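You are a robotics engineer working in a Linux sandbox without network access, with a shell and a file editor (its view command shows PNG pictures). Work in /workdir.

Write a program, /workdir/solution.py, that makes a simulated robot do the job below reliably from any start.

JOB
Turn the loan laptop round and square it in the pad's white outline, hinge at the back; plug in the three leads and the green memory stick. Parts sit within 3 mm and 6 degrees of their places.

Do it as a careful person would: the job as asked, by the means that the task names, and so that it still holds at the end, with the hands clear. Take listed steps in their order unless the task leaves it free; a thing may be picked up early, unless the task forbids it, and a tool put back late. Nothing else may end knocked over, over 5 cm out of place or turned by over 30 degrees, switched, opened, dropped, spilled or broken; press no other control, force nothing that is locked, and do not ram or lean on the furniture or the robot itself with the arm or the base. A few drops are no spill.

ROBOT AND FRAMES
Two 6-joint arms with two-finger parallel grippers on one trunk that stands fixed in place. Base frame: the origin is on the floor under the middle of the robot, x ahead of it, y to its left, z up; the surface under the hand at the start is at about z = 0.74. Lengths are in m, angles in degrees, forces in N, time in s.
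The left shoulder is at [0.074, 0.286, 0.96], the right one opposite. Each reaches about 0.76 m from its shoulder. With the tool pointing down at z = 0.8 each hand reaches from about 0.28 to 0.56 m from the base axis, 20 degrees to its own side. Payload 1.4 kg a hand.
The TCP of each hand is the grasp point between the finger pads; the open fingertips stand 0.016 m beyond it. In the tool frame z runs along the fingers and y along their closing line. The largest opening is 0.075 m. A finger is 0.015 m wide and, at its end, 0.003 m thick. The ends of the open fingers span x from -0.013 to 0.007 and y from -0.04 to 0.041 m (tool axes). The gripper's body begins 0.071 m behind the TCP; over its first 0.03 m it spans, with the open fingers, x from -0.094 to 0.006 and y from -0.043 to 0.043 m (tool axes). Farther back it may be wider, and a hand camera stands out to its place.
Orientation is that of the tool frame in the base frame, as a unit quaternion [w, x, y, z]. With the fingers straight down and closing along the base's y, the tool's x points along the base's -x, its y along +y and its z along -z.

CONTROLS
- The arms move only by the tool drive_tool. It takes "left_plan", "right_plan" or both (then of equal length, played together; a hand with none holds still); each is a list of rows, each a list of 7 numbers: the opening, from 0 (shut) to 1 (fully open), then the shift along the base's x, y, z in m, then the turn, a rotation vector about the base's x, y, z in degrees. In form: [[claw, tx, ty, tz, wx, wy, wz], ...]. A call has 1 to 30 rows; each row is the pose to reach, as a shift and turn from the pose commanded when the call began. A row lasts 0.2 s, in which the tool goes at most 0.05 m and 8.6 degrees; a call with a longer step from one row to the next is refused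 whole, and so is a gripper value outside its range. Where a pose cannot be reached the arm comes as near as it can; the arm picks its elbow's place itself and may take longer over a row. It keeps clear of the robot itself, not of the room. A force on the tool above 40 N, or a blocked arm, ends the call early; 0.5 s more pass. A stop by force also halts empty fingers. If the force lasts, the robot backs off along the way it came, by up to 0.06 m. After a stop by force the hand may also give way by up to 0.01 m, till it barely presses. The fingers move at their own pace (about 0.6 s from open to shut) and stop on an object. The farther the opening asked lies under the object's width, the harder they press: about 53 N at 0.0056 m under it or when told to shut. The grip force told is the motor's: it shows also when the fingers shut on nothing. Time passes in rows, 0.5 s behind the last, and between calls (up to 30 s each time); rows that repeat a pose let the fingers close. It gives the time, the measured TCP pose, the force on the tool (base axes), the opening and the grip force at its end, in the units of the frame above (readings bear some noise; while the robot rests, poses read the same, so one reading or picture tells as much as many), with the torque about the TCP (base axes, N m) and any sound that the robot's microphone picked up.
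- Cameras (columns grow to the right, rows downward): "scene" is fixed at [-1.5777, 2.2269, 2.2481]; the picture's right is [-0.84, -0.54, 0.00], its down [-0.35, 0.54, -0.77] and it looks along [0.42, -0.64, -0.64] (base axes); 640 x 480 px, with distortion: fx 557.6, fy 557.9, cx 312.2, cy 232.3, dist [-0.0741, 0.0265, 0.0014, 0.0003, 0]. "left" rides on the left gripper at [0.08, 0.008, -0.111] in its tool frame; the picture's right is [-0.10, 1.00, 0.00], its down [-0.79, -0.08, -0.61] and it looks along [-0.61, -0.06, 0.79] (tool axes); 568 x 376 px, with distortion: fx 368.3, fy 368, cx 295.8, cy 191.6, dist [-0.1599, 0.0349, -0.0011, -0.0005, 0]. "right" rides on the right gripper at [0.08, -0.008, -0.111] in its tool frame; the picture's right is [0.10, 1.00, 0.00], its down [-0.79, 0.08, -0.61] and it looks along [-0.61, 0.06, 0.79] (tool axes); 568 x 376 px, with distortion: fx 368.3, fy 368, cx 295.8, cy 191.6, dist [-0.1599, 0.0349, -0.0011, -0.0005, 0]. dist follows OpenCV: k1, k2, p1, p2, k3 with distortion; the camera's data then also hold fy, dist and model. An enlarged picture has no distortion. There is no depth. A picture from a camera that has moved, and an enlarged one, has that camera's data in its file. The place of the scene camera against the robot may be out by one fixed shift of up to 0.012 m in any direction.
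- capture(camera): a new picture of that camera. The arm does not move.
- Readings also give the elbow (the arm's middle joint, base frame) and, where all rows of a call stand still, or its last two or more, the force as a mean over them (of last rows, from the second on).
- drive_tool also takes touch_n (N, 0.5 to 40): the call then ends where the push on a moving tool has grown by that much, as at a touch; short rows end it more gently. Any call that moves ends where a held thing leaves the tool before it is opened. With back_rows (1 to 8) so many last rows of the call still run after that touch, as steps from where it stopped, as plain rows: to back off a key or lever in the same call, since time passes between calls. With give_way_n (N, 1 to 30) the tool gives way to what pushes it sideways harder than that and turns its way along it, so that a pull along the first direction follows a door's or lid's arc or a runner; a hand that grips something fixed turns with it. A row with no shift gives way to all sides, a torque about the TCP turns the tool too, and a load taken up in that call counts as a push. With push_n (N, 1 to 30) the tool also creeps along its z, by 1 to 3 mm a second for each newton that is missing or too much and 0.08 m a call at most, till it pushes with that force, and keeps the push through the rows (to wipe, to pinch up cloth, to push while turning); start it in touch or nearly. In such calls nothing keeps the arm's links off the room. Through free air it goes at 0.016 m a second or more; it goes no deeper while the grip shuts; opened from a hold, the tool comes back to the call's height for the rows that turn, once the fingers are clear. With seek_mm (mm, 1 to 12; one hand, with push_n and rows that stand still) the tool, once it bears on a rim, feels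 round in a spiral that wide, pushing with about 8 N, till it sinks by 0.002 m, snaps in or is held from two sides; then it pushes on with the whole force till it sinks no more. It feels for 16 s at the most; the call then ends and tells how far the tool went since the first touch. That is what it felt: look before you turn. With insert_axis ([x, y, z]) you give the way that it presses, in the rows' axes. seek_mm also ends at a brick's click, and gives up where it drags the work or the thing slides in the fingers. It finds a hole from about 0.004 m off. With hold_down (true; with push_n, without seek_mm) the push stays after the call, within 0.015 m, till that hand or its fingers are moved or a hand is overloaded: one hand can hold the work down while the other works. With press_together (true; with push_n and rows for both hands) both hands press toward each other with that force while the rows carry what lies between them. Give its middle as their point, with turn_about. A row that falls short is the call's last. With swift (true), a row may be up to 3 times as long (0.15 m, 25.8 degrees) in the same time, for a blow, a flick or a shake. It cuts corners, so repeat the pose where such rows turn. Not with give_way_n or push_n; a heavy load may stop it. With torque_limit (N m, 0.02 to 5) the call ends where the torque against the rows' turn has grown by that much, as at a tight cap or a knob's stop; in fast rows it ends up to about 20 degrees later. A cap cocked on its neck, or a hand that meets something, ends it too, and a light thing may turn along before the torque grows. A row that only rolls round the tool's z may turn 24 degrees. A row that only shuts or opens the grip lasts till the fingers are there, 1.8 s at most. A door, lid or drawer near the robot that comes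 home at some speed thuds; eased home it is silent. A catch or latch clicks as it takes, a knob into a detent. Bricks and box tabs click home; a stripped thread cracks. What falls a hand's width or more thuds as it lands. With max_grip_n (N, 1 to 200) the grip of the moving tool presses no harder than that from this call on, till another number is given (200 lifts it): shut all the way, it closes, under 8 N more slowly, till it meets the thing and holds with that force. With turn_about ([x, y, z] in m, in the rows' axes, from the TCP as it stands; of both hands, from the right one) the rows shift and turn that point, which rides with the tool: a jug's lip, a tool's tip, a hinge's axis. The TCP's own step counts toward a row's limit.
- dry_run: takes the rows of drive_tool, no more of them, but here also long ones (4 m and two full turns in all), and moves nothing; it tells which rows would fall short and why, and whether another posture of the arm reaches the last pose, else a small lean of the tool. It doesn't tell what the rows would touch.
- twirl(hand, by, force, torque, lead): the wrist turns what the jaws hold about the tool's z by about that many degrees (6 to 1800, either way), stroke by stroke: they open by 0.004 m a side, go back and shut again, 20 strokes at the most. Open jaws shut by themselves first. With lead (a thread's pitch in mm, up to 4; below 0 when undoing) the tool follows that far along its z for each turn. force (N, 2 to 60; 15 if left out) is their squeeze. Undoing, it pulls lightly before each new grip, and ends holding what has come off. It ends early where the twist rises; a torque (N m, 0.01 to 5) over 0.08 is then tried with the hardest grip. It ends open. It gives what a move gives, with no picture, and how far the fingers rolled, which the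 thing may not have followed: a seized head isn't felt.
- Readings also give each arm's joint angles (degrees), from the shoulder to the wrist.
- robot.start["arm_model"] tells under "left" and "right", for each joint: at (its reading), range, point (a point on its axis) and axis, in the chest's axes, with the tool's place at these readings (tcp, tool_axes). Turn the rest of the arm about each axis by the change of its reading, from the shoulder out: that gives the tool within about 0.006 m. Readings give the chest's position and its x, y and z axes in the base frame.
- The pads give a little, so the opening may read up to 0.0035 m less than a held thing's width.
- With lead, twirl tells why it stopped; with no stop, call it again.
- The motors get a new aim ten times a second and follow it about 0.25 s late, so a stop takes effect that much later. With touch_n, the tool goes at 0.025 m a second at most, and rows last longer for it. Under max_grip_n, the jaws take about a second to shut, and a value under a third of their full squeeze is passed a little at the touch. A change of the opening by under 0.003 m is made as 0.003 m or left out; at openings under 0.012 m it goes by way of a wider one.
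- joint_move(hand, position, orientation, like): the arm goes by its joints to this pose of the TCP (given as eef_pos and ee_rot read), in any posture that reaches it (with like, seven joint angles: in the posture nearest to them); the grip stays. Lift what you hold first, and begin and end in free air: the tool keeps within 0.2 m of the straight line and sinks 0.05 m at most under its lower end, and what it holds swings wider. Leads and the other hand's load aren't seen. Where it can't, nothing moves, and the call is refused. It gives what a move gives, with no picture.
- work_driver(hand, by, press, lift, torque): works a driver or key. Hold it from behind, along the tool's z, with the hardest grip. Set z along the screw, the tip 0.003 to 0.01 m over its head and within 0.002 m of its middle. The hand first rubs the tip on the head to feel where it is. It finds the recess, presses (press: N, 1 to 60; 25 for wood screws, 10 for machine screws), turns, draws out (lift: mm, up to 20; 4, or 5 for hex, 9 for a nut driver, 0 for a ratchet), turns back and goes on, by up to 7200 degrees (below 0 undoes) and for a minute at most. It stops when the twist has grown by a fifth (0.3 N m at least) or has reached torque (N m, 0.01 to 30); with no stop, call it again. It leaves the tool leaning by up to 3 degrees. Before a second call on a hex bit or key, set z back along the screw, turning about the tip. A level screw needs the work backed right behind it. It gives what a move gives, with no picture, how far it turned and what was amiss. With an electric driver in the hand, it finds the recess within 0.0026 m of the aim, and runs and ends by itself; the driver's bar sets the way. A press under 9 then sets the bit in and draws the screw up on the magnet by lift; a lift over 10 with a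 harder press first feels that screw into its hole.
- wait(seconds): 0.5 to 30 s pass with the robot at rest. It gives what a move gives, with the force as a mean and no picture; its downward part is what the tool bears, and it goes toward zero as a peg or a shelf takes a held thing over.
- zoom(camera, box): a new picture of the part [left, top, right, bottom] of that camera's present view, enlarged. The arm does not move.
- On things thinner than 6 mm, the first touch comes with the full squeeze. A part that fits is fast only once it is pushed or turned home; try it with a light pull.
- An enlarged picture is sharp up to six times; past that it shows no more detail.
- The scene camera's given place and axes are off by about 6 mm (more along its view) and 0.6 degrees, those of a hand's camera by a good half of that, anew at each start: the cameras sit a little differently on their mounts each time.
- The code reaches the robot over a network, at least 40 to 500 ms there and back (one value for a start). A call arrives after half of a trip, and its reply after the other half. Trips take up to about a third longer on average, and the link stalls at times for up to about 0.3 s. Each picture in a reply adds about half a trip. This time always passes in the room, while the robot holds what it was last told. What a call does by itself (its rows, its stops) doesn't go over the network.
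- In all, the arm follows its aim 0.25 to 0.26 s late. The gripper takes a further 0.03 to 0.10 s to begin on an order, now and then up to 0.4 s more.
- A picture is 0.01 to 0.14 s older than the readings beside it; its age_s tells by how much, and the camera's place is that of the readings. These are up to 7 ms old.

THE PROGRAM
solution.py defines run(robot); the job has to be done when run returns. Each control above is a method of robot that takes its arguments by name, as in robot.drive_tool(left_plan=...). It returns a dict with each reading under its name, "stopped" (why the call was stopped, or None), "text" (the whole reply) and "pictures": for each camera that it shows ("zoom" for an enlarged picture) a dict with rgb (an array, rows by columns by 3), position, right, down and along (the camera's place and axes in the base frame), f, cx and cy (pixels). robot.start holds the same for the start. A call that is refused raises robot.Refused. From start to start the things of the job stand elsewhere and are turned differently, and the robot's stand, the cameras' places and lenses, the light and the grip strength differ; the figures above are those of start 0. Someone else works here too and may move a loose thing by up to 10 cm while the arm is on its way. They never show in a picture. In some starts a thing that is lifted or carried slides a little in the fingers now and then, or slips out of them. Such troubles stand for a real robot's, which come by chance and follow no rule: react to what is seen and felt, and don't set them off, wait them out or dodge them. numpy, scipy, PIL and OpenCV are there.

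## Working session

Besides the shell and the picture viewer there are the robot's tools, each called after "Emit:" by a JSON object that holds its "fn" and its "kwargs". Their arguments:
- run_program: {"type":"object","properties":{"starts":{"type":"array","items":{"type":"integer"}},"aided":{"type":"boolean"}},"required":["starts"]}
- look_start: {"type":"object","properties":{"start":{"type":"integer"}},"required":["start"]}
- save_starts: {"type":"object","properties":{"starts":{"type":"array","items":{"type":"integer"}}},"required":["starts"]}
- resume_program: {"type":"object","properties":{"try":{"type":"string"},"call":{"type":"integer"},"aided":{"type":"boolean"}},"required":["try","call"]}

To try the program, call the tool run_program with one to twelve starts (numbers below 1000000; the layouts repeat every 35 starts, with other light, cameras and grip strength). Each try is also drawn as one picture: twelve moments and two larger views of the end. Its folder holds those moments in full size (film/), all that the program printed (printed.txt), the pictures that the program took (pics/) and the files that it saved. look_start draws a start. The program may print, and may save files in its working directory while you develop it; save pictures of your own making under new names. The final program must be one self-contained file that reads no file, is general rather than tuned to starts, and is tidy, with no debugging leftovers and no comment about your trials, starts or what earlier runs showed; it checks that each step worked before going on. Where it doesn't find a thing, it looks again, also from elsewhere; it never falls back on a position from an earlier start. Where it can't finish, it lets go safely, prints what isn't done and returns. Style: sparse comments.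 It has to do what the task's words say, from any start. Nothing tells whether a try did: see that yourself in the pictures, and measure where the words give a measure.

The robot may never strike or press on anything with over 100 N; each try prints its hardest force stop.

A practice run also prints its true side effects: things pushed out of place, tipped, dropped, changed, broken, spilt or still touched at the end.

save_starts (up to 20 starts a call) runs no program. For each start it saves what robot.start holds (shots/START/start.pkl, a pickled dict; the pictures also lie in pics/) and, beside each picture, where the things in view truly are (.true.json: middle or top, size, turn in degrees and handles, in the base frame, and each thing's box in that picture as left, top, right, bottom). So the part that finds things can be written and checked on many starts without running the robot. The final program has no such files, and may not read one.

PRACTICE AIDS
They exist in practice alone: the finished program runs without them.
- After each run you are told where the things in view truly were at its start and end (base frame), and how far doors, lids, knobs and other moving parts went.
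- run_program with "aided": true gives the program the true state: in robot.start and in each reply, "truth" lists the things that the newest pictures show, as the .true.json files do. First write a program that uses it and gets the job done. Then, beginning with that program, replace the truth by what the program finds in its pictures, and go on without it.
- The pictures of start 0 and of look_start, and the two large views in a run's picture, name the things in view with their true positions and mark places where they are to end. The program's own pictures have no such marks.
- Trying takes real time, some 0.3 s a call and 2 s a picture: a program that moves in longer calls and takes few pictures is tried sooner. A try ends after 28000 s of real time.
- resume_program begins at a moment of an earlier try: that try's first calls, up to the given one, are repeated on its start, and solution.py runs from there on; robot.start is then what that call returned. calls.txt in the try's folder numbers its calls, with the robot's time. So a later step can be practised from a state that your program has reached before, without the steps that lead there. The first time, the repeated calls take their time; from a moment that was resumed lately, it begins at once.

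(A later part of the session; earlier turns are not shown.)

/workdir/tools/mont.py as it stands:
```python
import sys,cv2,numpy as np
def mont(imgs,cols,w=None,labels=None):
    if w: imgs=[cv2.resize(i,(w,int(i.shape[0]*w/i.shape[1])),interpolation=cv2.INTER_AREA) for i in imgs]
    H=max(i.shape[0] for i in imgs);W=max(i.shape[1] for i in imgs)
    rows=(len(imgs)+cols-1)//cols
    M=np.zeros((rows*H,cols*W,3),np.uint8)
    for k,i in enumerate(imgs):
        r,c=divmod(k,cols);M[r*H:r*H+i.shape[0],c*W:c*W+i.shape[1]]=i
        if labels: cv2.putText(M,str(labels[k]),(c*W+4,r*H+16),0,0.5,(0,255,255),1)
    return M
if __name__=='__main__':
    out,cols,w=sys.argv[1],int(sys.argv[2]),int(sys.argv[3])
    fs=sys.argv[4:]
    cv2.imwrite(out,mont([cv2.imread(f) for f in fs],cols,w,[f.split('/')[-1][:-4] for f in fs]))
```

View /workdir/view/all_left.png

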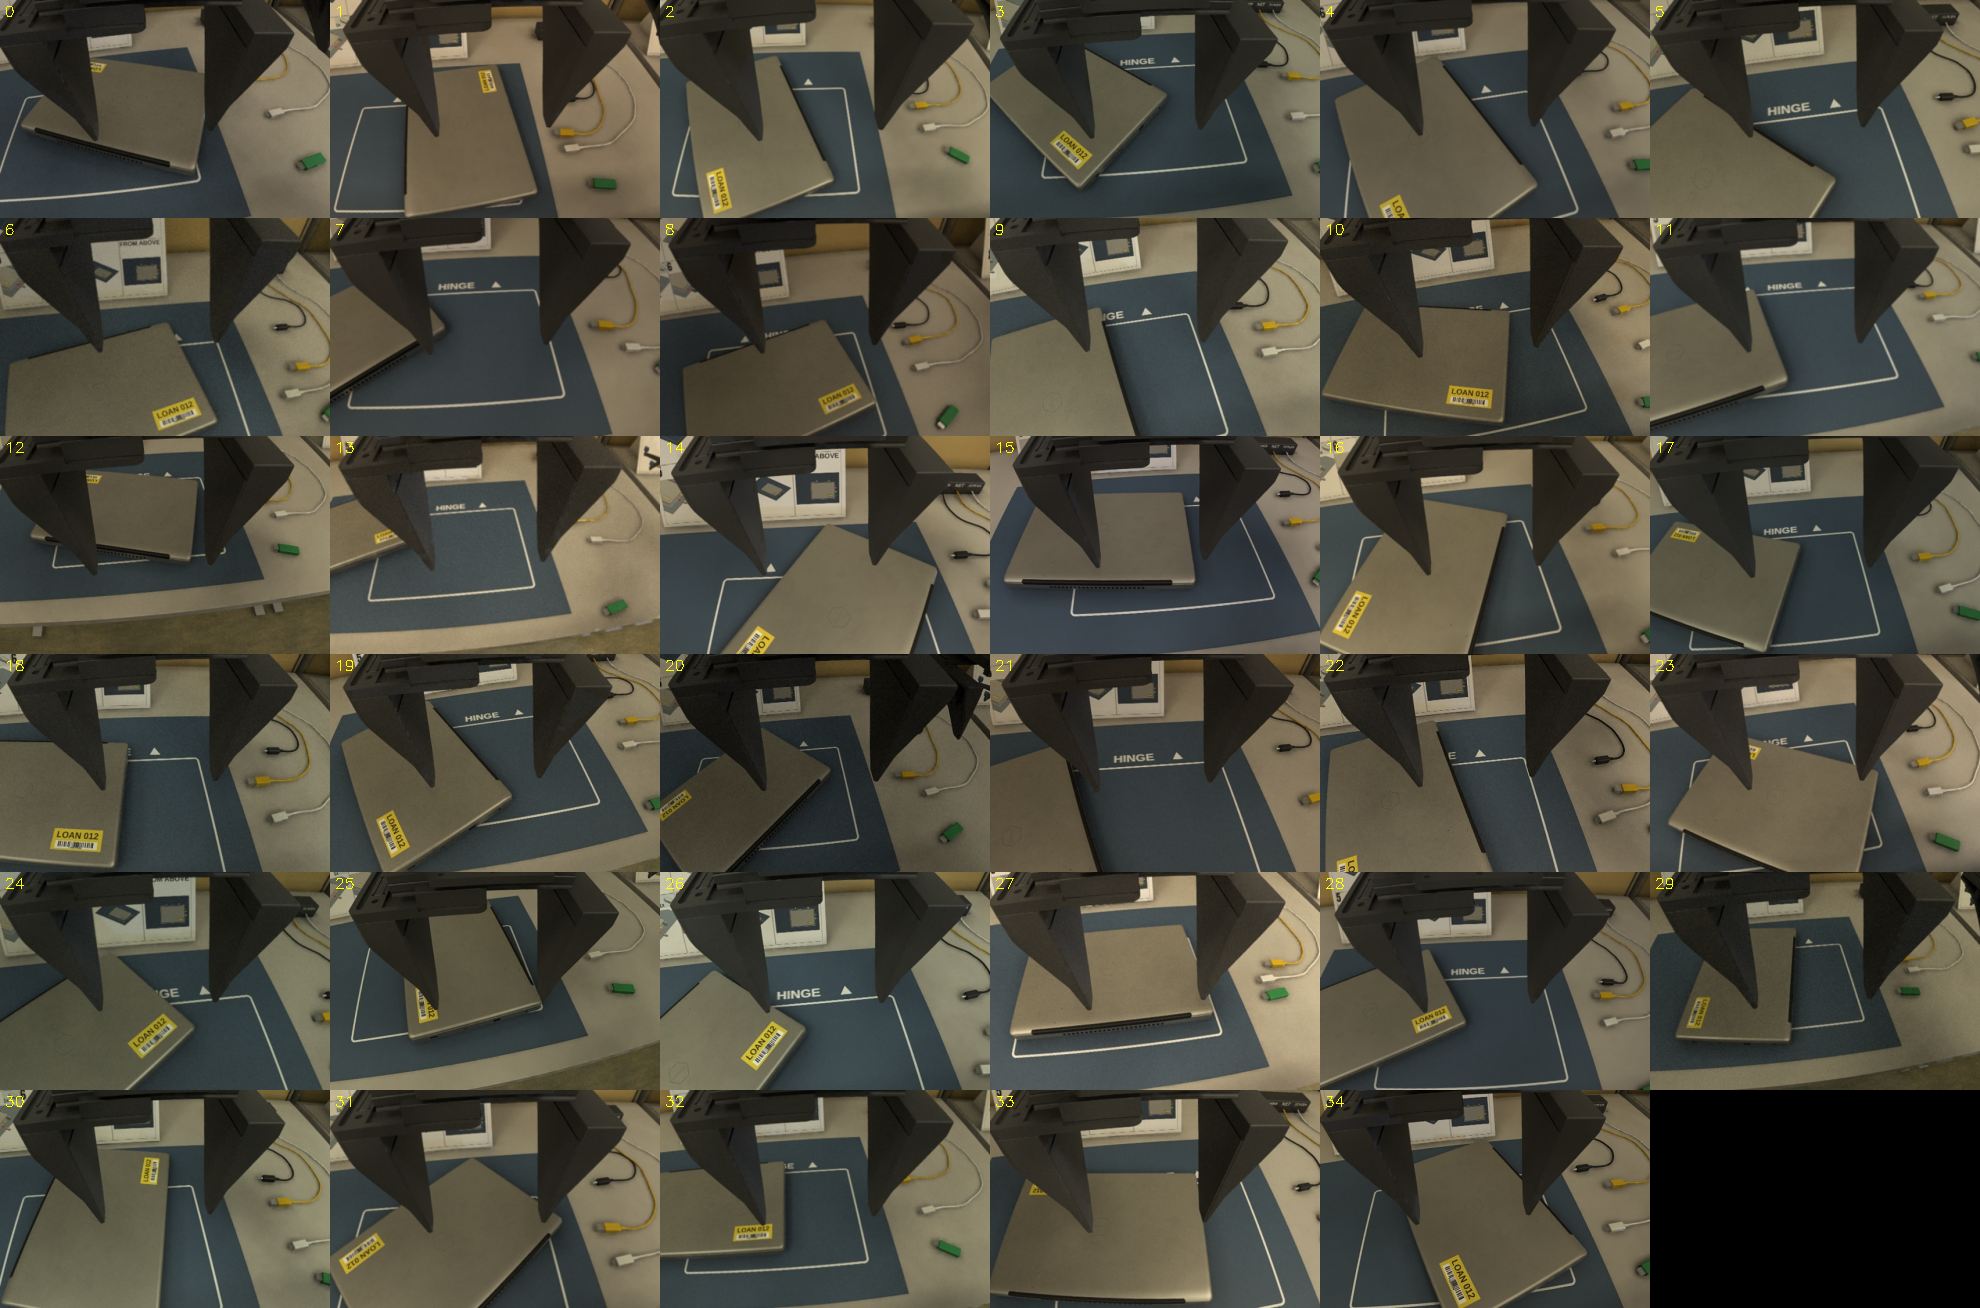

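View /workdir/view/all_scene.png

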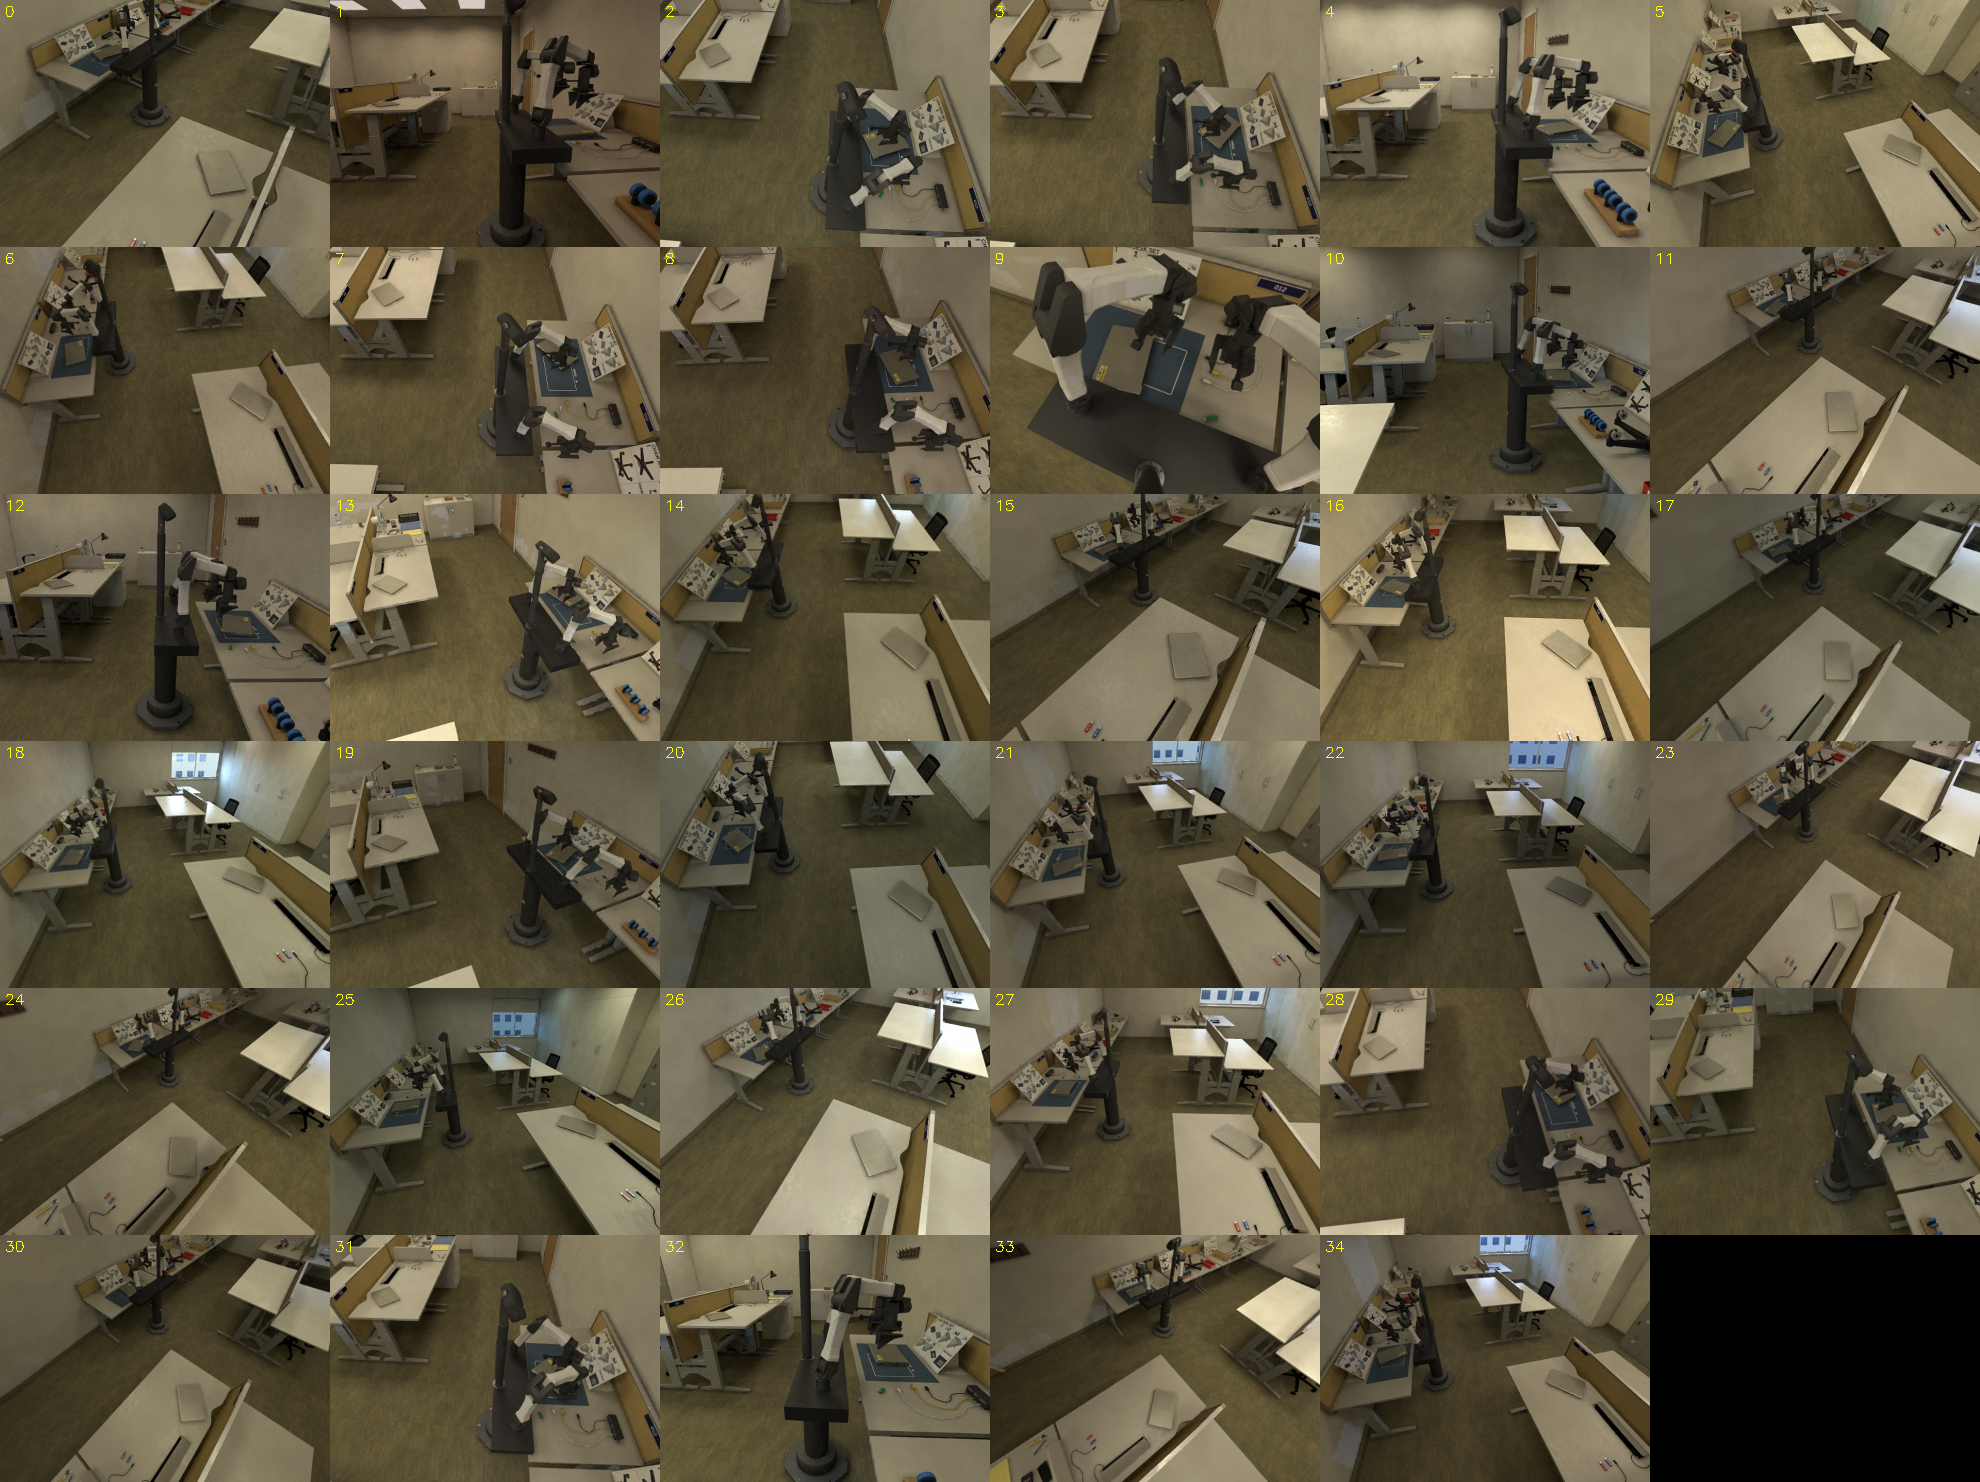

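```bash
cd /workdir; cat > tools/base.py <<'E'
import numpy as np, cv2, pickle
from scipy.spatial.transform import Rotation as Rot

DOWN = np.diag([-1.0, 1.0, -1.0])
def rz(a): return Rot.from_euler('z', a, degrees=True).as_matrix()
def ry(a): return Rot.from_euler('y', a, degrees=True).as_matrix()
def rx(a): return Rot.from_euler('x', a, degrees=True).as_matrix()
def qmat(q): return Rot.from_quat([q[1], q[2], q[3], q[0]]).as_matrix()
def rvec(R): return Rot.from_matrix(R).as_rotvec(degrees=True)
def rmat(v): return Rot.from_rotvec(v, degrees=True).as_matrix()

class Bot:
    def __init__(s, robot):
        s.r = robot; s.last = robot.start; s.log = []
        s.cmd = {h: [np.array(s.last[h+'_eef_pos']), qmat(s.last[h+'_ee_rot'])] for h in ('left', 'right')}
        s.claw = {h: s.last[h+'_finger_gap']/0.075 for h in ('left','right')}
        s.claw = {h: min(1,max(0,v)) for h,v in s.claw.items()}
    def pose(s, h): return np.array(s.last[h+'_eef_pos']), qmat(s.last[h+'_ee_rot'])
    def rows(s, h, p, R, claw, n):
        p0, R0 = s.cmd[h]; d = p-p0; w = rvec(R@R0.T)
        return [[claw, *map(float, d*k/n), *map(float, w*k/n)] for k in range(1, n+1)]
    def go(s, h, p=None, R=None, claw=None, step=0.04, astep=8, hold=0, **kw):
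        p0, R0 = s.cmd[h]
        p = p0 if p is None else np.array(p, float); R = R0 if R is None else R
        claw = s.claw[h] if claw is None else claw
        n = max(1, int(np.ceil(max(np.linalg.norm(p-p0)/step, np.linalg.norm(rvec(R@R0.T))/astep))))
        if n+hold > 30:
            s.go(h, (p+p0)/2, rmat(rvec(R@R0.T)/2)@R0, claw, step, astep, 0, **kw)
            if s.last['stopped']: return s.last
            return s.go(h, p, R, claw, step, astep, hold, **kw)
        rows = s.rows(h, p, R, claw, n); rows += [rows[-1]]*hold
        s.last = s.r.drive_tool(**{h+'_plan': rows}, **kw)
        s.cmd[h] = [p, R]; s.claw[h] = claw
        if s.last['stopped']:
            print('STOP', s.last['stopped']); s.cmd[h] = list(s.pose(h))
        s.rec('go', h)
        return s.last
    def rec(s, what, h, res=None):
        res = res or s.last
        s.log.append(dict(what=what, hand=h, cmd={k:[v[0].copy(), v[1].copy()] for k, v in s.cmd.items()}, res=res))
    def cap(s, c):
        r = s.r.capture(camera=c); s.rec('cap', c, r); return r['pictures'][c]
    def zoom(s, c, box):
        r = s.r.zoom(camera=c, box=box); s.rec('zoom', c, r); return r['pictures']['zoom']
    def save(s): pickle.dump(s.log, open('log.pkl', 'wb'))
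E
cat > tools/e1.py <<'E'
def run(robot):
    b = Bot(robot)
    print(robot.start.get('truth'))
    r = b.go('right', [0.35,-0.3,1.0], DOWN)
    print(r['text'], r.keys(), r['pictures'].keys())
    r = b.go('left', [0.42,0.17,0.98], ry(-25)@DOWN)
    print(r['text'])
    r = robot.capture(camera='left'); print(r['text'], r.keys())
    r = robot.zoom(camera='left', box=[100,100,400,300]); print(r['text'], r.keys(), {k:(v if k!='rgb' else v.shape) for k,v in r['pictures']['zoom'].items()})
    b.go('left', [0.42,0.17,1.05], ry(-45)@DOWN)
    b.cap('left')
    b.go('left', [0.42,0.17,1.10], ry(-60)@DOWN)
    b.cap('left')
    b.zoom('left', [142,0,426,188])
    b.go('left', [0.40,0.17,1.10], ry(15)@DOWN)
    b.cap('left')
    b.go('left', [0.40,0.17,1.05], ry(0)@DOWN)
    b.cap('left')
    b.go('left', [0.35,0.35,1.05], ry(0)@DOWN)
    b.go('right', [0.42,-0.2,0.9], DOWN)
    b.cap('right')
    b.go('right', [0.42,-0.12,0.82], rz(90)@DOWN)
    b.cap('right')
    b.go('right', [0.42,-0.12,0.80], rz(90)@ry(-30)@DOWN)
    b.cap('right')
    print(b.last['text'])
    b.save()
E
cat tools/base.py tools/e1.py > solution.py
```

```text
(no output)
```

Emit:
{"fn": "run_program", "kwargs": {"starts": [0], "aided": true}}

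```text
start 0: the program ran to its end; ended at 21 s after 20 calls; force stops 0; side effects: none; picture: runs/004_start0/film.png
truly, at the start (base frame, m): loan laptop middle [0.475, 0.093, 0.751], turned 67.0 degrees; black power plug middle [0.568, -0.19, 0.746], turned 2.0 degrees; yellow network plug middle [0.502, -0.153, 0.746], turned 6.0 degrees; white screen plug middle [0.408, -0.2, 0.745], turned 5.0 degrees; green memory stick middle [0.298, -0.21, 0.745], turned 7.0 degrees; loan laptop lid middle [0.476, 0.093, 0.764], turned to -0.0 degrees (shut 0.0, open 110.0); white screen lead middle [0.552, -0.334, 0.743]; yellow network lead middle [0.604, -0.27, 0.743]; black power lead middle [0.648, -0.235, 0.743]
truly, at the end (base frame, m): loan laptop middle [0.475, 0.093, 0.751], turned 67.0 degrees; black power plug middle [0.568, -0.19, 0.746], turned 2.0 degrees; yellow network plug middle [0.502, -0.153, 0.746], turned 6.0 degrees; white screen plug middle [0.408, -0.2, 0.745], turned 5.0 degrees; loan laptop lid middle [0.476, 0.093, 0.764], turned to -0.0 degrees (shut 0.0, open 110.0); yellow network lead middle [0.604, -0.27, 0.743]; white screen lead middle [0.552, -0.334, 0.743]; black power lead middle [0.648, -0.235, 0.743]
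truly, parts that move: loan laptop lid turns from 0 (shut) to 110 (open) degrees: -0 at the start, -0 to -0 on the way, -0 at the end
0.0, 1.0, 0.0], [0.0, 0.0, 1.0]] dict_keys(['stopped', 'text', 'clock', 'left_eef_pos', 'left_ee_rot', 'left_wrist_force', 'left_torque', 'left_finger_gap', 'left_gripper_force', 'left_joint angles', 'left_elbow', 'right_eef_pos', 'right_ee_rot', 'right_wrist_force', 'right_torque', 'right_finger_gap', 'right_gripper_force', 'right_joint angles', 'right_elbow', "right joints allow a turn about the tool's z of", 'chest position', 'chest axes', 'truth', 'pictures']) dict_keys([])
clock: 3.2
left_eef_pos: [0.4166, 0.1669, 0.9728]
left_ee_rot: [0.197, -0.008, 0.98, 0.001]
left_wrist_force: [3.7, -0.2, 1.4]
left_torque: [-0.07, 0.07, 0.03]
left_finger_gap: 0.075
left_gripper_force: 0.1
left_joint angles: [21.8, 13.1, 0.0, 91.8, 54.0, 98.6, 21.3]
left_elbow: [0.1339, 0.27, 1.2172]
right_eef_pos: [0.3502, -0.3005, 0.9924]
right_ee_rot: [-0.013, 0.003, 1.0, 0.004]
right_wrist_force: [0.3, 0.7, -1.5]
right_torque: [-0.03, -0.01, -0.01]
right_finger_gap: 0.075
right_gripper_force: 0.2
right_joint angles: [-0.3, 15.1, 0.0, 84.9, 81.5, 89.6, 0.0]
right_elbow: [0.1488, -0.3002, 1.215]
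left joints allow a turn about the tool's z of: [140.0, -100.0]
chest position: [0.0001, -0.0, 0.96]
chest axes: [[1.0, 0.0, 0.0], [0.0, 1.0, 0.0], [0.0, 0.0, 1.0]]
taken dict_keys(['stopped', 'text', 'taken', 'truth', 'pictures'])
1.77 times; it has an f, cx and cy of its own dict_keys(['stopped', 'text', '1.77 times; it has an f, cx and cy of its own', 'truth', 'pictures']) {'position': array([0.3016, 0.1735, 1.0423]), 'right': array([0.0875, 0.9954, 0.0393]), 'down': array([ 0.4784, -0.0766,  0.8748]), 'along': array([ 0.8738, -0.0577, -0.483 ]), 'f': 652.2, 'cx': 373.5, 'cy': 171.5, 'age_s': 0.022, 'rgb': (377, 568, 3)}
clock: 20.1
left_eef_pos: [0.3653, 0.3513, 1.0504]
left_ee_rot: [0.317, -0.003, 0.948, 0.003]
left_wrist_force: [1.2, 0.3, 2.1]
left_torque: [-0.02, -0.02, 0.0]
left_finger_gap: 0.075
left_gripper_force: 0.0
left_joint angles: [-11.9, -14.2, 0.0, 105.8, 52.0, 83.2, -9.3]
left_elbow: [0.0159, 0.291, 1.216]
right_eef_pos: [0.4141, -0.1286, 0.7903]
right_ee_rot: [0.153, -0.678, 0.697, 0.177]
right_wrist_force: [3.4, 0.8, -2.3]
right_torque: [-0.02, 0.07, -0.06]
right_finger_gap: 0.075
right_gripper_force: 0.1
right_joint angles: [20.5, 34.2, 0.0, 105.2, 32.0, 64.2, -65.9]
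right_elbow: [0.2179, -0.2408, 1.178]
right joints allow a turn about the tool's z of: [190.0, -50.0]
chest position: [0.0001, -0.0, 0.96]
chest axes: [[1.0, 0.0, 0.0], [0.0, 1.0, 0.0], [0.0, 0.0, 1.0]]
```

```bash
cd /workdir; ls -R runs/004_start0 | head -80; cat runs/004_start0/calls.txt | cut -c1-200; python3 tools/mont.py view/m.png 3 568 runs/004_start0/pics/0{0[1-9],[1-9]?}*.png
```

```text
runs/004_start0:
calls.txt
film
film.png
log.pkl
pics
printed.txt
solution.py

runs/004_start0/film:
00_0s.png
01_0s.png
02_5s.png
03_5s.png
04_5s.png
05_11s.png
06_11s.png
07_18s.png
08_18s.png
09_18s.png
10_21s.png
11_21s.png

runs/004_start0/pics:
000_left.json
000_left.png
000_right.json
000_right.png
000_scene.json
000_scene.png
003_left.json
003_left.png
004_zoom.json
004_zoom.png
007_left.json
007_left.png
009_left.json
009_left.png
010_zoom.json
010_zoom.png
012_left.json
012_left.png
015_left.json
015_left.png
018_right.json
018_right.png
021_right.json
021_right.png
023_right.json
023_right.png
1 1.5 s drive_tool
2 3.2 s drive_tool
3 3.4 s capture
4 3.8 s zoom
5 5.2 s drive_tool
6 5.5 s capture
7 6.7 s drive_tool
8 7.0 s capture
9 7.3 s zoom
10 9.6 s drive_tool
11 9.8 s capture
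12 11.2 s drive_tool
13 11.4 s capture
14 13.2 s drive_tool
15 14.8 s drive_tool
16 15.0 s capture
17 18.3 s drive_tool
18 18.5 s capture
19 20.1 s drive_tool
20 20.4 s capture
```

View /workdir/view/m.png

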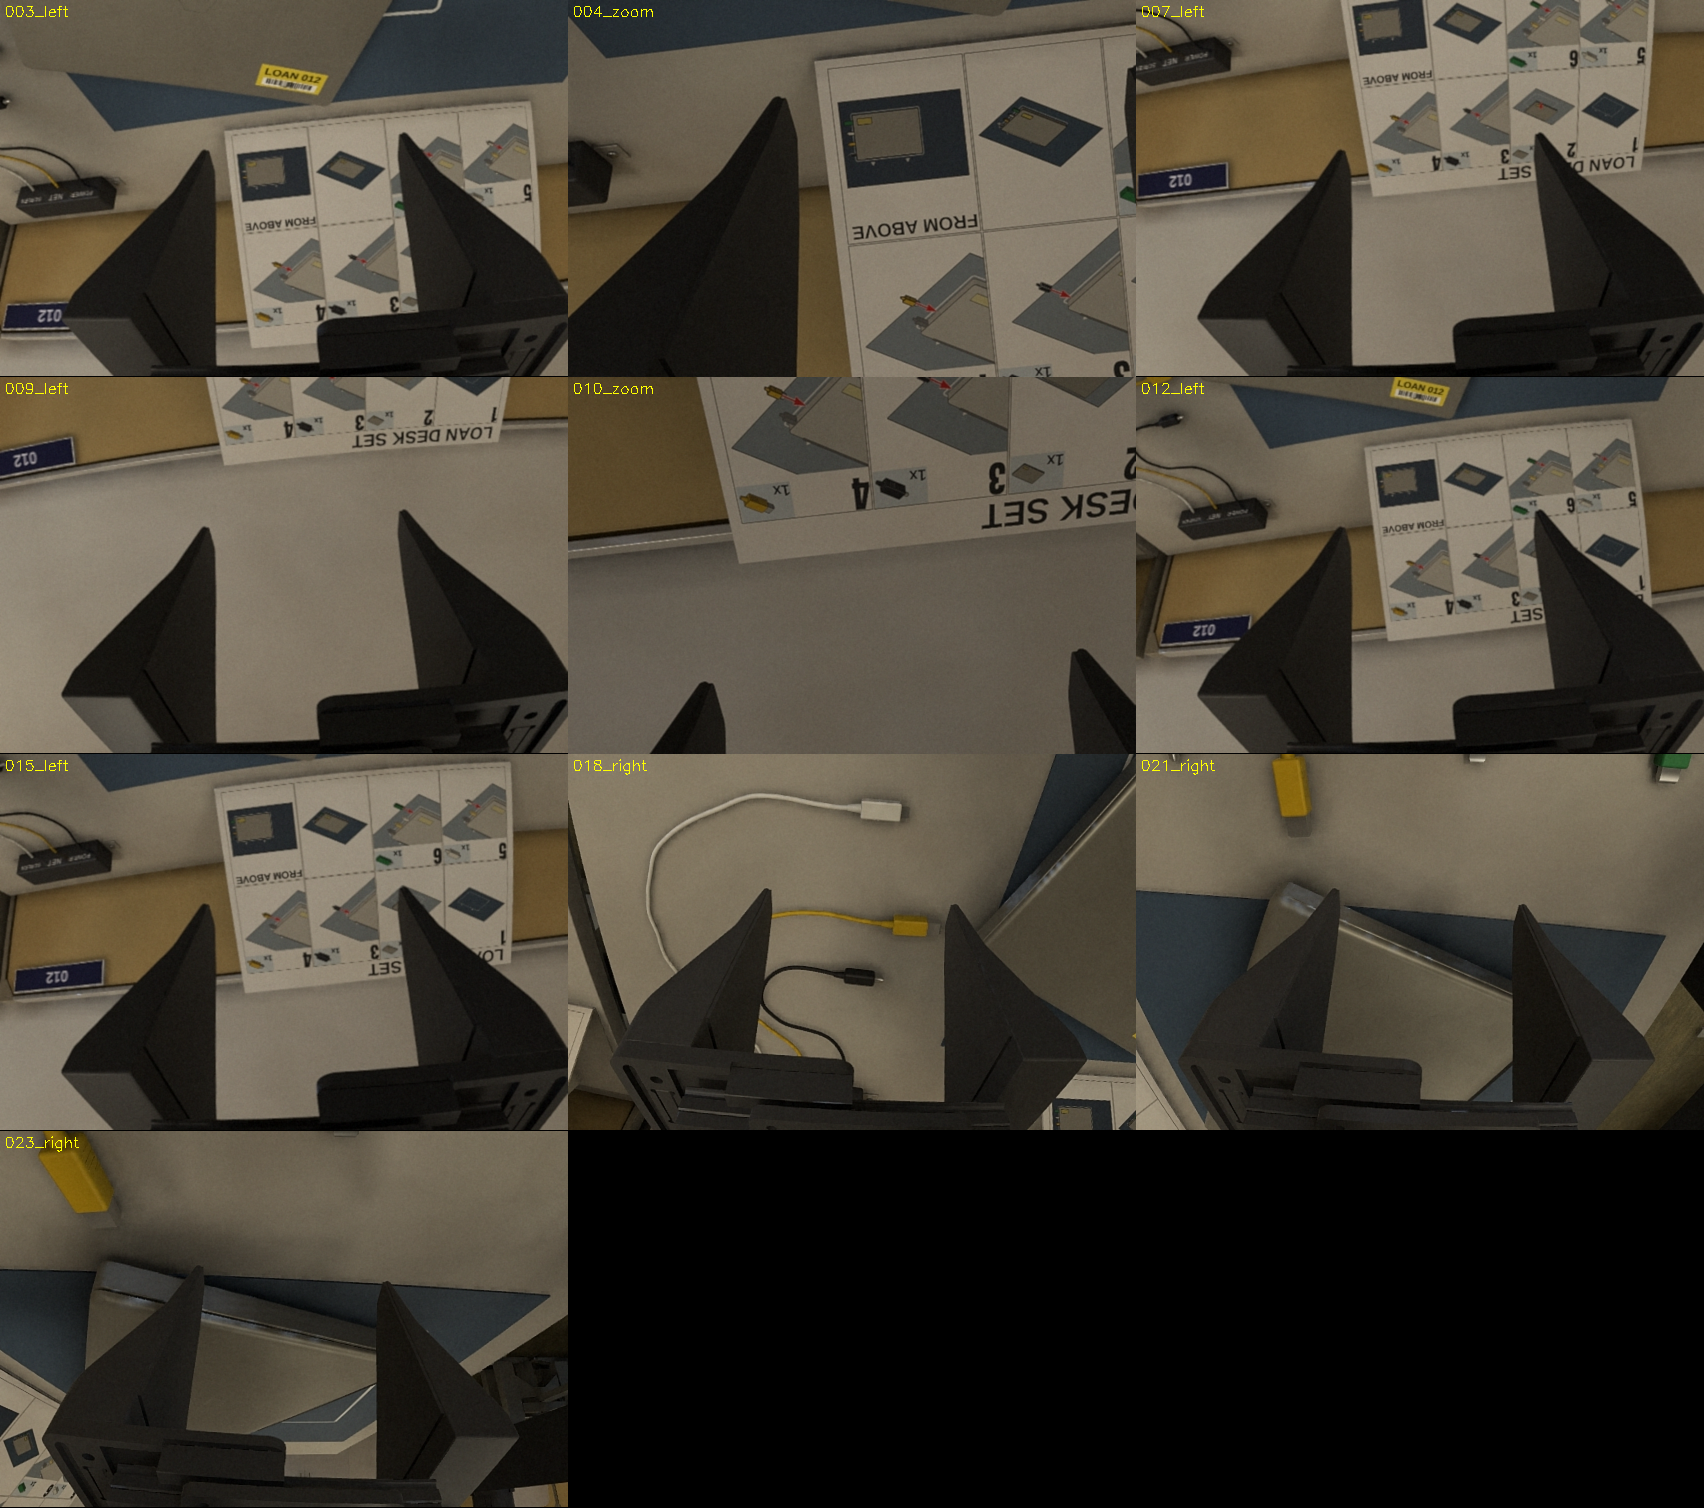

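View /workdir/runs/004_start0/film.png

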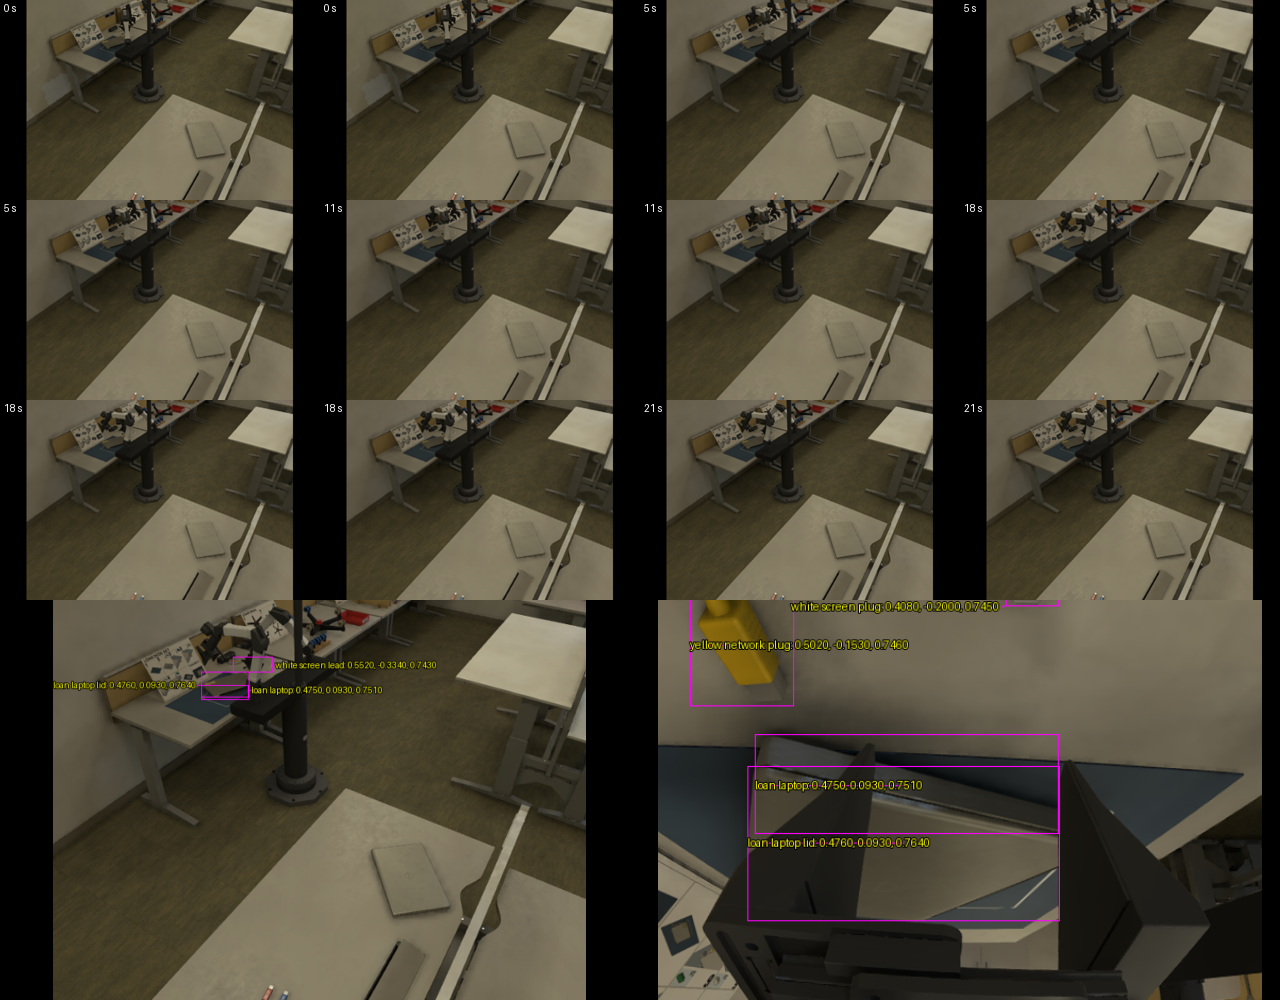

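```bash
cd /workdir; cat > tools/kin.py <<'E'
import numpy as np
from scipy.spatial.transform import Rotation as Rot
def axrot(a, t):
    c, s = np.cos(t), np.sin(t); x, y, z = a
    K = np.array([[0,-z,y],[z,0,-x],[-y,x,0]])
    return np.eye(3)+s*K+(1-c)*K@K
class Kin:
    def __init__(s, m, chest):
        idx = [i for i, a in enumerate(m['axis']) if np.linalg.norm(a) > 0.5]
        s.idx = idx
        s.at = np.array(m['at'])[idx]; s.rng = np.array(m['range'])[idx]
        s.pt = np.array(m['point'])[idx]+chest
        s.ax = np.array(m['axis'])[idx]; s.ax /= np.linalg.norm(s.ax, axis=1)[:, None]
        s.tcp = np.array(m['tcp'])+chest
        s.R = Rot.from_matrix(np.array(m['tool_axes']).T).as_matrix()
    def fk(s, q, jac=False):
        R = np.eye(3); t = np.zeros(3); A = []; P = []
        for a, p, d in zip(s.ax, s.pt, np.radians(q-s.at)):
            A.append(R@a); P.append(R@p+t)
            r = axrot(a, d); t = t+R@(p-r@p); R = R@r
        x = R@s.tcp+t
        if not jac: return x, R@s.R
        A = np.array(A); P = np.array(P)
        return x, R@s.R, np.vstack([np.cross(A, x-P).T, A.T]), P
    def ik(s, p, R, q=None):
        q = s.at.copy() if q is None else np.array(q, float)
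        for _ in range(60):
            x, Rq, J, _p = s.fk(q, True)
            e = np.r_[p-x, 0.2*Rot.from_matrix(R@Rq.T).as_rotvec()]
            if np.linalg.norm(e) < 1e-5: break
            J[3:] *= 0.2
            d = J.T@np.linalg.solve(J@J.T+1e-4*np.eye(6), e)
            q += np.degrees(d)*min(1, 0.4/np.abs(d).max())
        return q, np.linalg.norm(e), np.minimum(q-s.rng[:, 0], s.rng[:, 1]-q).min()
E
cat > /tmp/t.py <<'E'
import sys;sys.path.insert(0,'tools')
from kin import *; from base import *
d=pickle.load(open('shots/0/start.pkl','rb'))
K={h:Kin(d['arm_model'][h],np.array(d['chest position'])) for h in('left','right')}
log=pickle.load(open('runs/004_start0/log.pkl','rb'))
np.set_printoptions(precision=2,suppress=True,linewidth=200)
for l in log:
    if l['what']!='go':continue
    h=l['hand'];r=l['res'];q=np.array(r[h+'_joint angles'])[K[h].idx]
    x,R=K[h].fk(q)
    qc,e,m=K[h].ik(*l['cmd'][h],q)
    print(h,(x-r[h+'_eef_pos'])*1000,rvec(R@qmat(r[h+'_ee_rot']).T),'lag',(np.array(r[h+'_eef_pos'])-l['cmd'][h][0])*1000,q-qc,round(m), r[h+'_wrist_force'])
for z in (0.76,0.85,0.95,1.05,1.15):
  print('z',z)
  for x in np.arange(0.1,0.75,0.05):
    row=''
    for y in np.arange(0.6,-0.3,-0.05):
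        q,e,m=K['left'].ik(np.array([x,y,z]),DOWN)
        row+='#' if e<1e-3 and m>1 else '.'
    print(f'{x:.2f}',row)
E
python3 /tmp/t.py | awk 'NR<=10{print;next} {a[(NR-11)%14]=a[(NR-11)%14] sprintf("%-26s",$0)} END{for(i=0;i<14;i++)print a[i]}'
```

```text
right [-0.    0.16  0.17] [-0.06 -0.02  0.05] lag [ 2.8  0.7 -8.3] [-0.21  1.33  0.34 -0.77 -0.4   0.99] 6 [0.3, 0.3, -1.1]
left [ 0.13  0.27 -0.17] [0.03 0.03 0.17] lag [-3.4 -3.1 -7.2] [ 0.26  1.63 -0.82  1.55 -0.33  1.61] 36 [3.7, -0.2, 1.4]
left [0.09 0.1  0.03] [ 0.05  0.02 -0.  ] lag [-0.8 -1.3 -2.3] [-0.34  1.06 -1.34  1.77 -1.08  0.81] 47 [1.8, -0.1, 2.2]
left [ 0.18  0.58 -0.59] [ 0.02  0.1  -0.06] lag [-1.  -1.2 -2.3] [-0.47  0.62 -0.89  1.63 -1.25  0.91] 58 [2.9, -0.6, 2.3]
left [ 0.13 -0.26 -0.19] [ 0.06  0.04 -0.05] lag [8.9 0.1 1.3] [  5.03 -33.95  45.84 -45.71  12.9    3.08] -44 [-2.7, 0.9, -2.7]
left [ 0.06 -0.15  0.39] [-0.08 -0.09 -0.03] lag [ 3.7  2.1 -5.5] [  5.39 -37.13  56.22 -50.39  13.2    1.18] -18 [3.3, -1.2, 1.6]
left [-0.18  0.15 -0.25] [-0.07  0.12 -0.06] lag [15.   3.3  0.1] [ -3.19 -31.34  37.21 -42.26  -5.3    0.81] -6 [2.0, 0.5, 2.2]
right [ 0.51 -0.54  0.01] [-0.11 -0.04 -0.17] lag [-6.8 -3.7  2.6] [-0.41 -1.02  1.15  0.56 -0.4  -1.51] 21 [-3.0, 0.8, -0.9]
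right [ 0.6  -0.4   0.26] [0.02 0.08 0.01] lag [ 0.9  1.4 10.4] [-0.31 -1.12 -0.85  1.06 -0.5   1.8 ] 35 [0.3, -0.5, 1.4]
right [ 0.29 -0.31 -0.12] [ 0.05 -0.01 -0.05] lag [-5.9 -8.6 -9.7] [-0.06  1.57 -0.68  1.96  2.11  0.69] 51 [3.4, 0.8, -2.3]
z 0.76                    z 0.85                    z 0.95                    z 1.05                    z 1.15                    
0.10 #####...#########.   0.10 #################.   0.10 ################..   0.10 ..................   0.10 ..................   
0.15 #################.   0.15 #################.   0.15 ###############...   0.15 ..................   0.15 ..................   
0.20 #################.   0.20 ################..   0.20 ###############...   0.20 ..................   0.20 ..................   
0.25 ################..   0.25 ################..   0.25 ##############....   0.25 ..................   0.25 ..................   
0.30 ################..   0.30 ###############...   0.30 ##############....   0.30 ..................   0.30 ..................   
0.35 ###############...   0.35 ##############....   0.35 #############.....   0.35 ..................   0.35 ..................   
0.40 ##############....   0.40 #############.....   0.40 ..#########.......   0.40 ..................   0.40 ..................   
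0.45 #############.....   0.45 .###########......   0.45 ....#####.........   0.45 ..................   0.45 ..................   
0.50 ..#########.......   0.50 ...#######........   0.50 ..................   0.50 ..................   0.50 ..................   
0.55 ......#...........   0.55 ..................   0.55 ..................   0.55 ..................   0.55 ..................   
0.60 ..................   0.60 ..................   0.60 ..................   0.60 ..................   0.60 ..................   
0.65 ..................   0.65 ..................   0.65 ..................   0.65 ..................   0.65 ..................   
0.70 ..................   0.70 ..................   0.70 ..................   0.70 ..................   0.70 ..................   
```

```bash
cd /workdir; cat > tools/e2.py <<'E'
def run(robot):
    b = Bot(robot)
    K={h:Kin(robot.start['arm_model'][h],np.array(robot.start['chest position'])) for h in('left','right')}
    def go(h,p,R,**kw):
        q,e,m=K[h].ik(np.array(p),R)
        if e>1e-3 or m<1: print('unreach',h,p,e,m,q); return
        b.go(h,p,R,**kw)
    go('right', [0.35,-0.3,0.98], DOWN)
    go('left', [0.52,0.17,0.88], ry(-30)@DOWN)
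    b.cap('left')
    b.zoom('left', [200,0,420,146])
    go('left', [0.55,0.2,0.86], ry(-40)@DOWN)
    b.cap('left')
    go('left', [0.55,0.2,0.95], ry(-40)@DOWN)
    b.cap('left')
    b.zoom('left', [180,0,400,146])
    go('left', [0.35,0.45,0.95], DOWN)
    go('right', [0.45,-0.05,0.92], rz(90)@ry(-20)@DOWN)
    b.cap('right')
    go('right', [0.47,0.10,0.85], rz(90)@ry(-30)@DOWN)
    b.cap('right')
    go('right', [0.47,0.12,0.81], rz(90)@ry(-35)@DOWN)
    p=b.cap('right')
    for x in (80,200,320):
        b.zoom('right', [x,70,x+170,182])
    go('right', [0.45,-0.05,0.92], rz(90)@ry(-20)@DOWN)
    for x,y in((0.361,-0.129),(0.449,-0.125),(0.536,-0.095),(0.605,-0.101)):
        go('right', [x+0.0,y,0.80], ry(-20)@DOWN)
        b.cap('right')
        b.zoom('right', [210,20,380,132])
    b.save()
E
cat tools/base.py tools/kin.py tools/e2.py > solution.py
```

```text
(no output)
```

Emit:
{"fn": "run_program", "kwargs": {"starts": [32], "aided": true}}

```text
start 32: the program ran to its end; ended at 22 s after 31 calls; force stops 0; side effects: none; picture: runs/005_start32/film.png
truly, at the start (base frame, m): loan laptop middle [0.49, 0.337, 0.751], turned -89.0 degrees; black power plug middle [0.605, -0.101, 0.746], turned 3.0 degrees; yellow network plug middle [0.536, -0.095, 0.746], turned 8.0 degrees; white screen plug middle [0.449, -0.125, 0.745], turned 7.0 degrees; green memory stick middle [0.361, -0.129, 0.745], turned -33.0 degrees; loan laptop lid middle [0.489, 0.337, 0.764], turned to -0.0 degrees (shut 0.0, open 110.0); white screen lead middle [0.596, -0.269, 0.743]; yellow network lead middle [0.647, -0.213, 0.743]
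truly, at the end (base frame, m): loan laptop middle [0.49, 0.337, 0.751], turned -89.0 degrees; black power plug middle [0.605, -0.101, 0.746], turned 3.0 degrees; yellow network plug middle [0.536, -0.095, 0.746], turned 8.0 degrees; white screen plug middle [0.449, -0.125, 0.745], turned 7.0 degrees; green memory stick middle [0.361, -0.129, 0.745], turned -33.0 degrees; yellow network lead middle [0.647, -0.213, 0.743]; black power lead middle [0.687, -0.165, 0.743]; white screen lead middle [0.596, -0.269, 0.743]; loan laptop lid middle [0.489, 0.337, 0.764], turned to -0.0 degrees (shut 0.0, open 110.0)
truly, parts that move: loan laptop lid turns from 0 (shut) to 110 (open) degrees: -0 at the start, -0 to -0 on the way, -0 at the end
unreach right [0.605, -0.101, 0.8] 0.010625875455100749 22.52234546741025 [20.58900579 75.87468075 24.52234547 59.9317903  96.89500761 19.39030825]
```

```bash
cd /workdir; cat > tools/mont.py <<'E'
import sys,cv2,numpy as np
def mont(imgs,cols,w=None,labels=None):
    if w: imgs=[cv2.resize(i,(w,int(i.shape[0]*w/i.shape[1])),interpolation=cv2.INTER_AREA) for i in imgs]
    H=max(i.shape[0] for i in imgs);W=max(i.shape[1] for i in imgs)
    rows=(len(imgs)+cols-1)//cols
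    M=np.zeros((rows*H,cols*W,3),np.uint8)
    for k,i in enumerate(imgs):
        r,c=divmod(k,cols);M[r*H:r*H+i.shape[0],c*W:c*W+i.shape[1]]=i
        if labels: cv2.putText(M,str(labels[k]),(c*W+4,r*H+16),0,0.5,(0,255,255),1)
    return M
def bright(i): return (255*(i/255.)**0.7).astype(np.uint8)
if __name__=='__main__':
    out,cols,w=sys.argv[1],int(sys.argv[2]),int(sys.argv[3])
    fs=sys.argv[4:]
    cv2.imwrite(out,mont([bright(cv2.imread(f))[::-1,::-1].copy() for f in fs],cols,w,[f.split('/')[-1][:-4] for f in fs]))
E
ls runs/005_start32/pics/*.png | tr '\n' ' '; python3 tools/mont.py view/m.png 3 568 $(ls runs/005_start32/pics/*.png | tail -n +4 | sed -n '2p;5p;6,11p;13p;15p;16,17p')
```

```text
runs/005_start32/pics/000_left.png runs/005_start32/pics/000_right.png runs/005_start32/pics/000_scene.png runs/005_start32/pics/003_left.png runs/005_start32/pics/004_zoom.png runs/005_start32/pics/006_left.png runs/005_start32/pics/009_left.png runs/005_start32/pics/010_zoom.png runs/005_start32/pics/014_right.png runs/005_start32/pics/016_right.png runs/005_start32/pics/018_right.png runs/005_start32/pics/019_zoom.png runs/005_start32/pics/020_zoom.png runs/005_start32/pics/021_zoom.png runs/005_start32/pics/025_right.png runs/005_start32/pics/026_zoom.png runs/005_start32/pics/028_right.png runs/005_start32/pics/029_zoom.png runs/005_start32/pics/031_right.png runs/005_start32/pics/032_zoom.png runs/005_start32/pics/033_right.png runs/005_start32/pics/034_zoom.png 
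```

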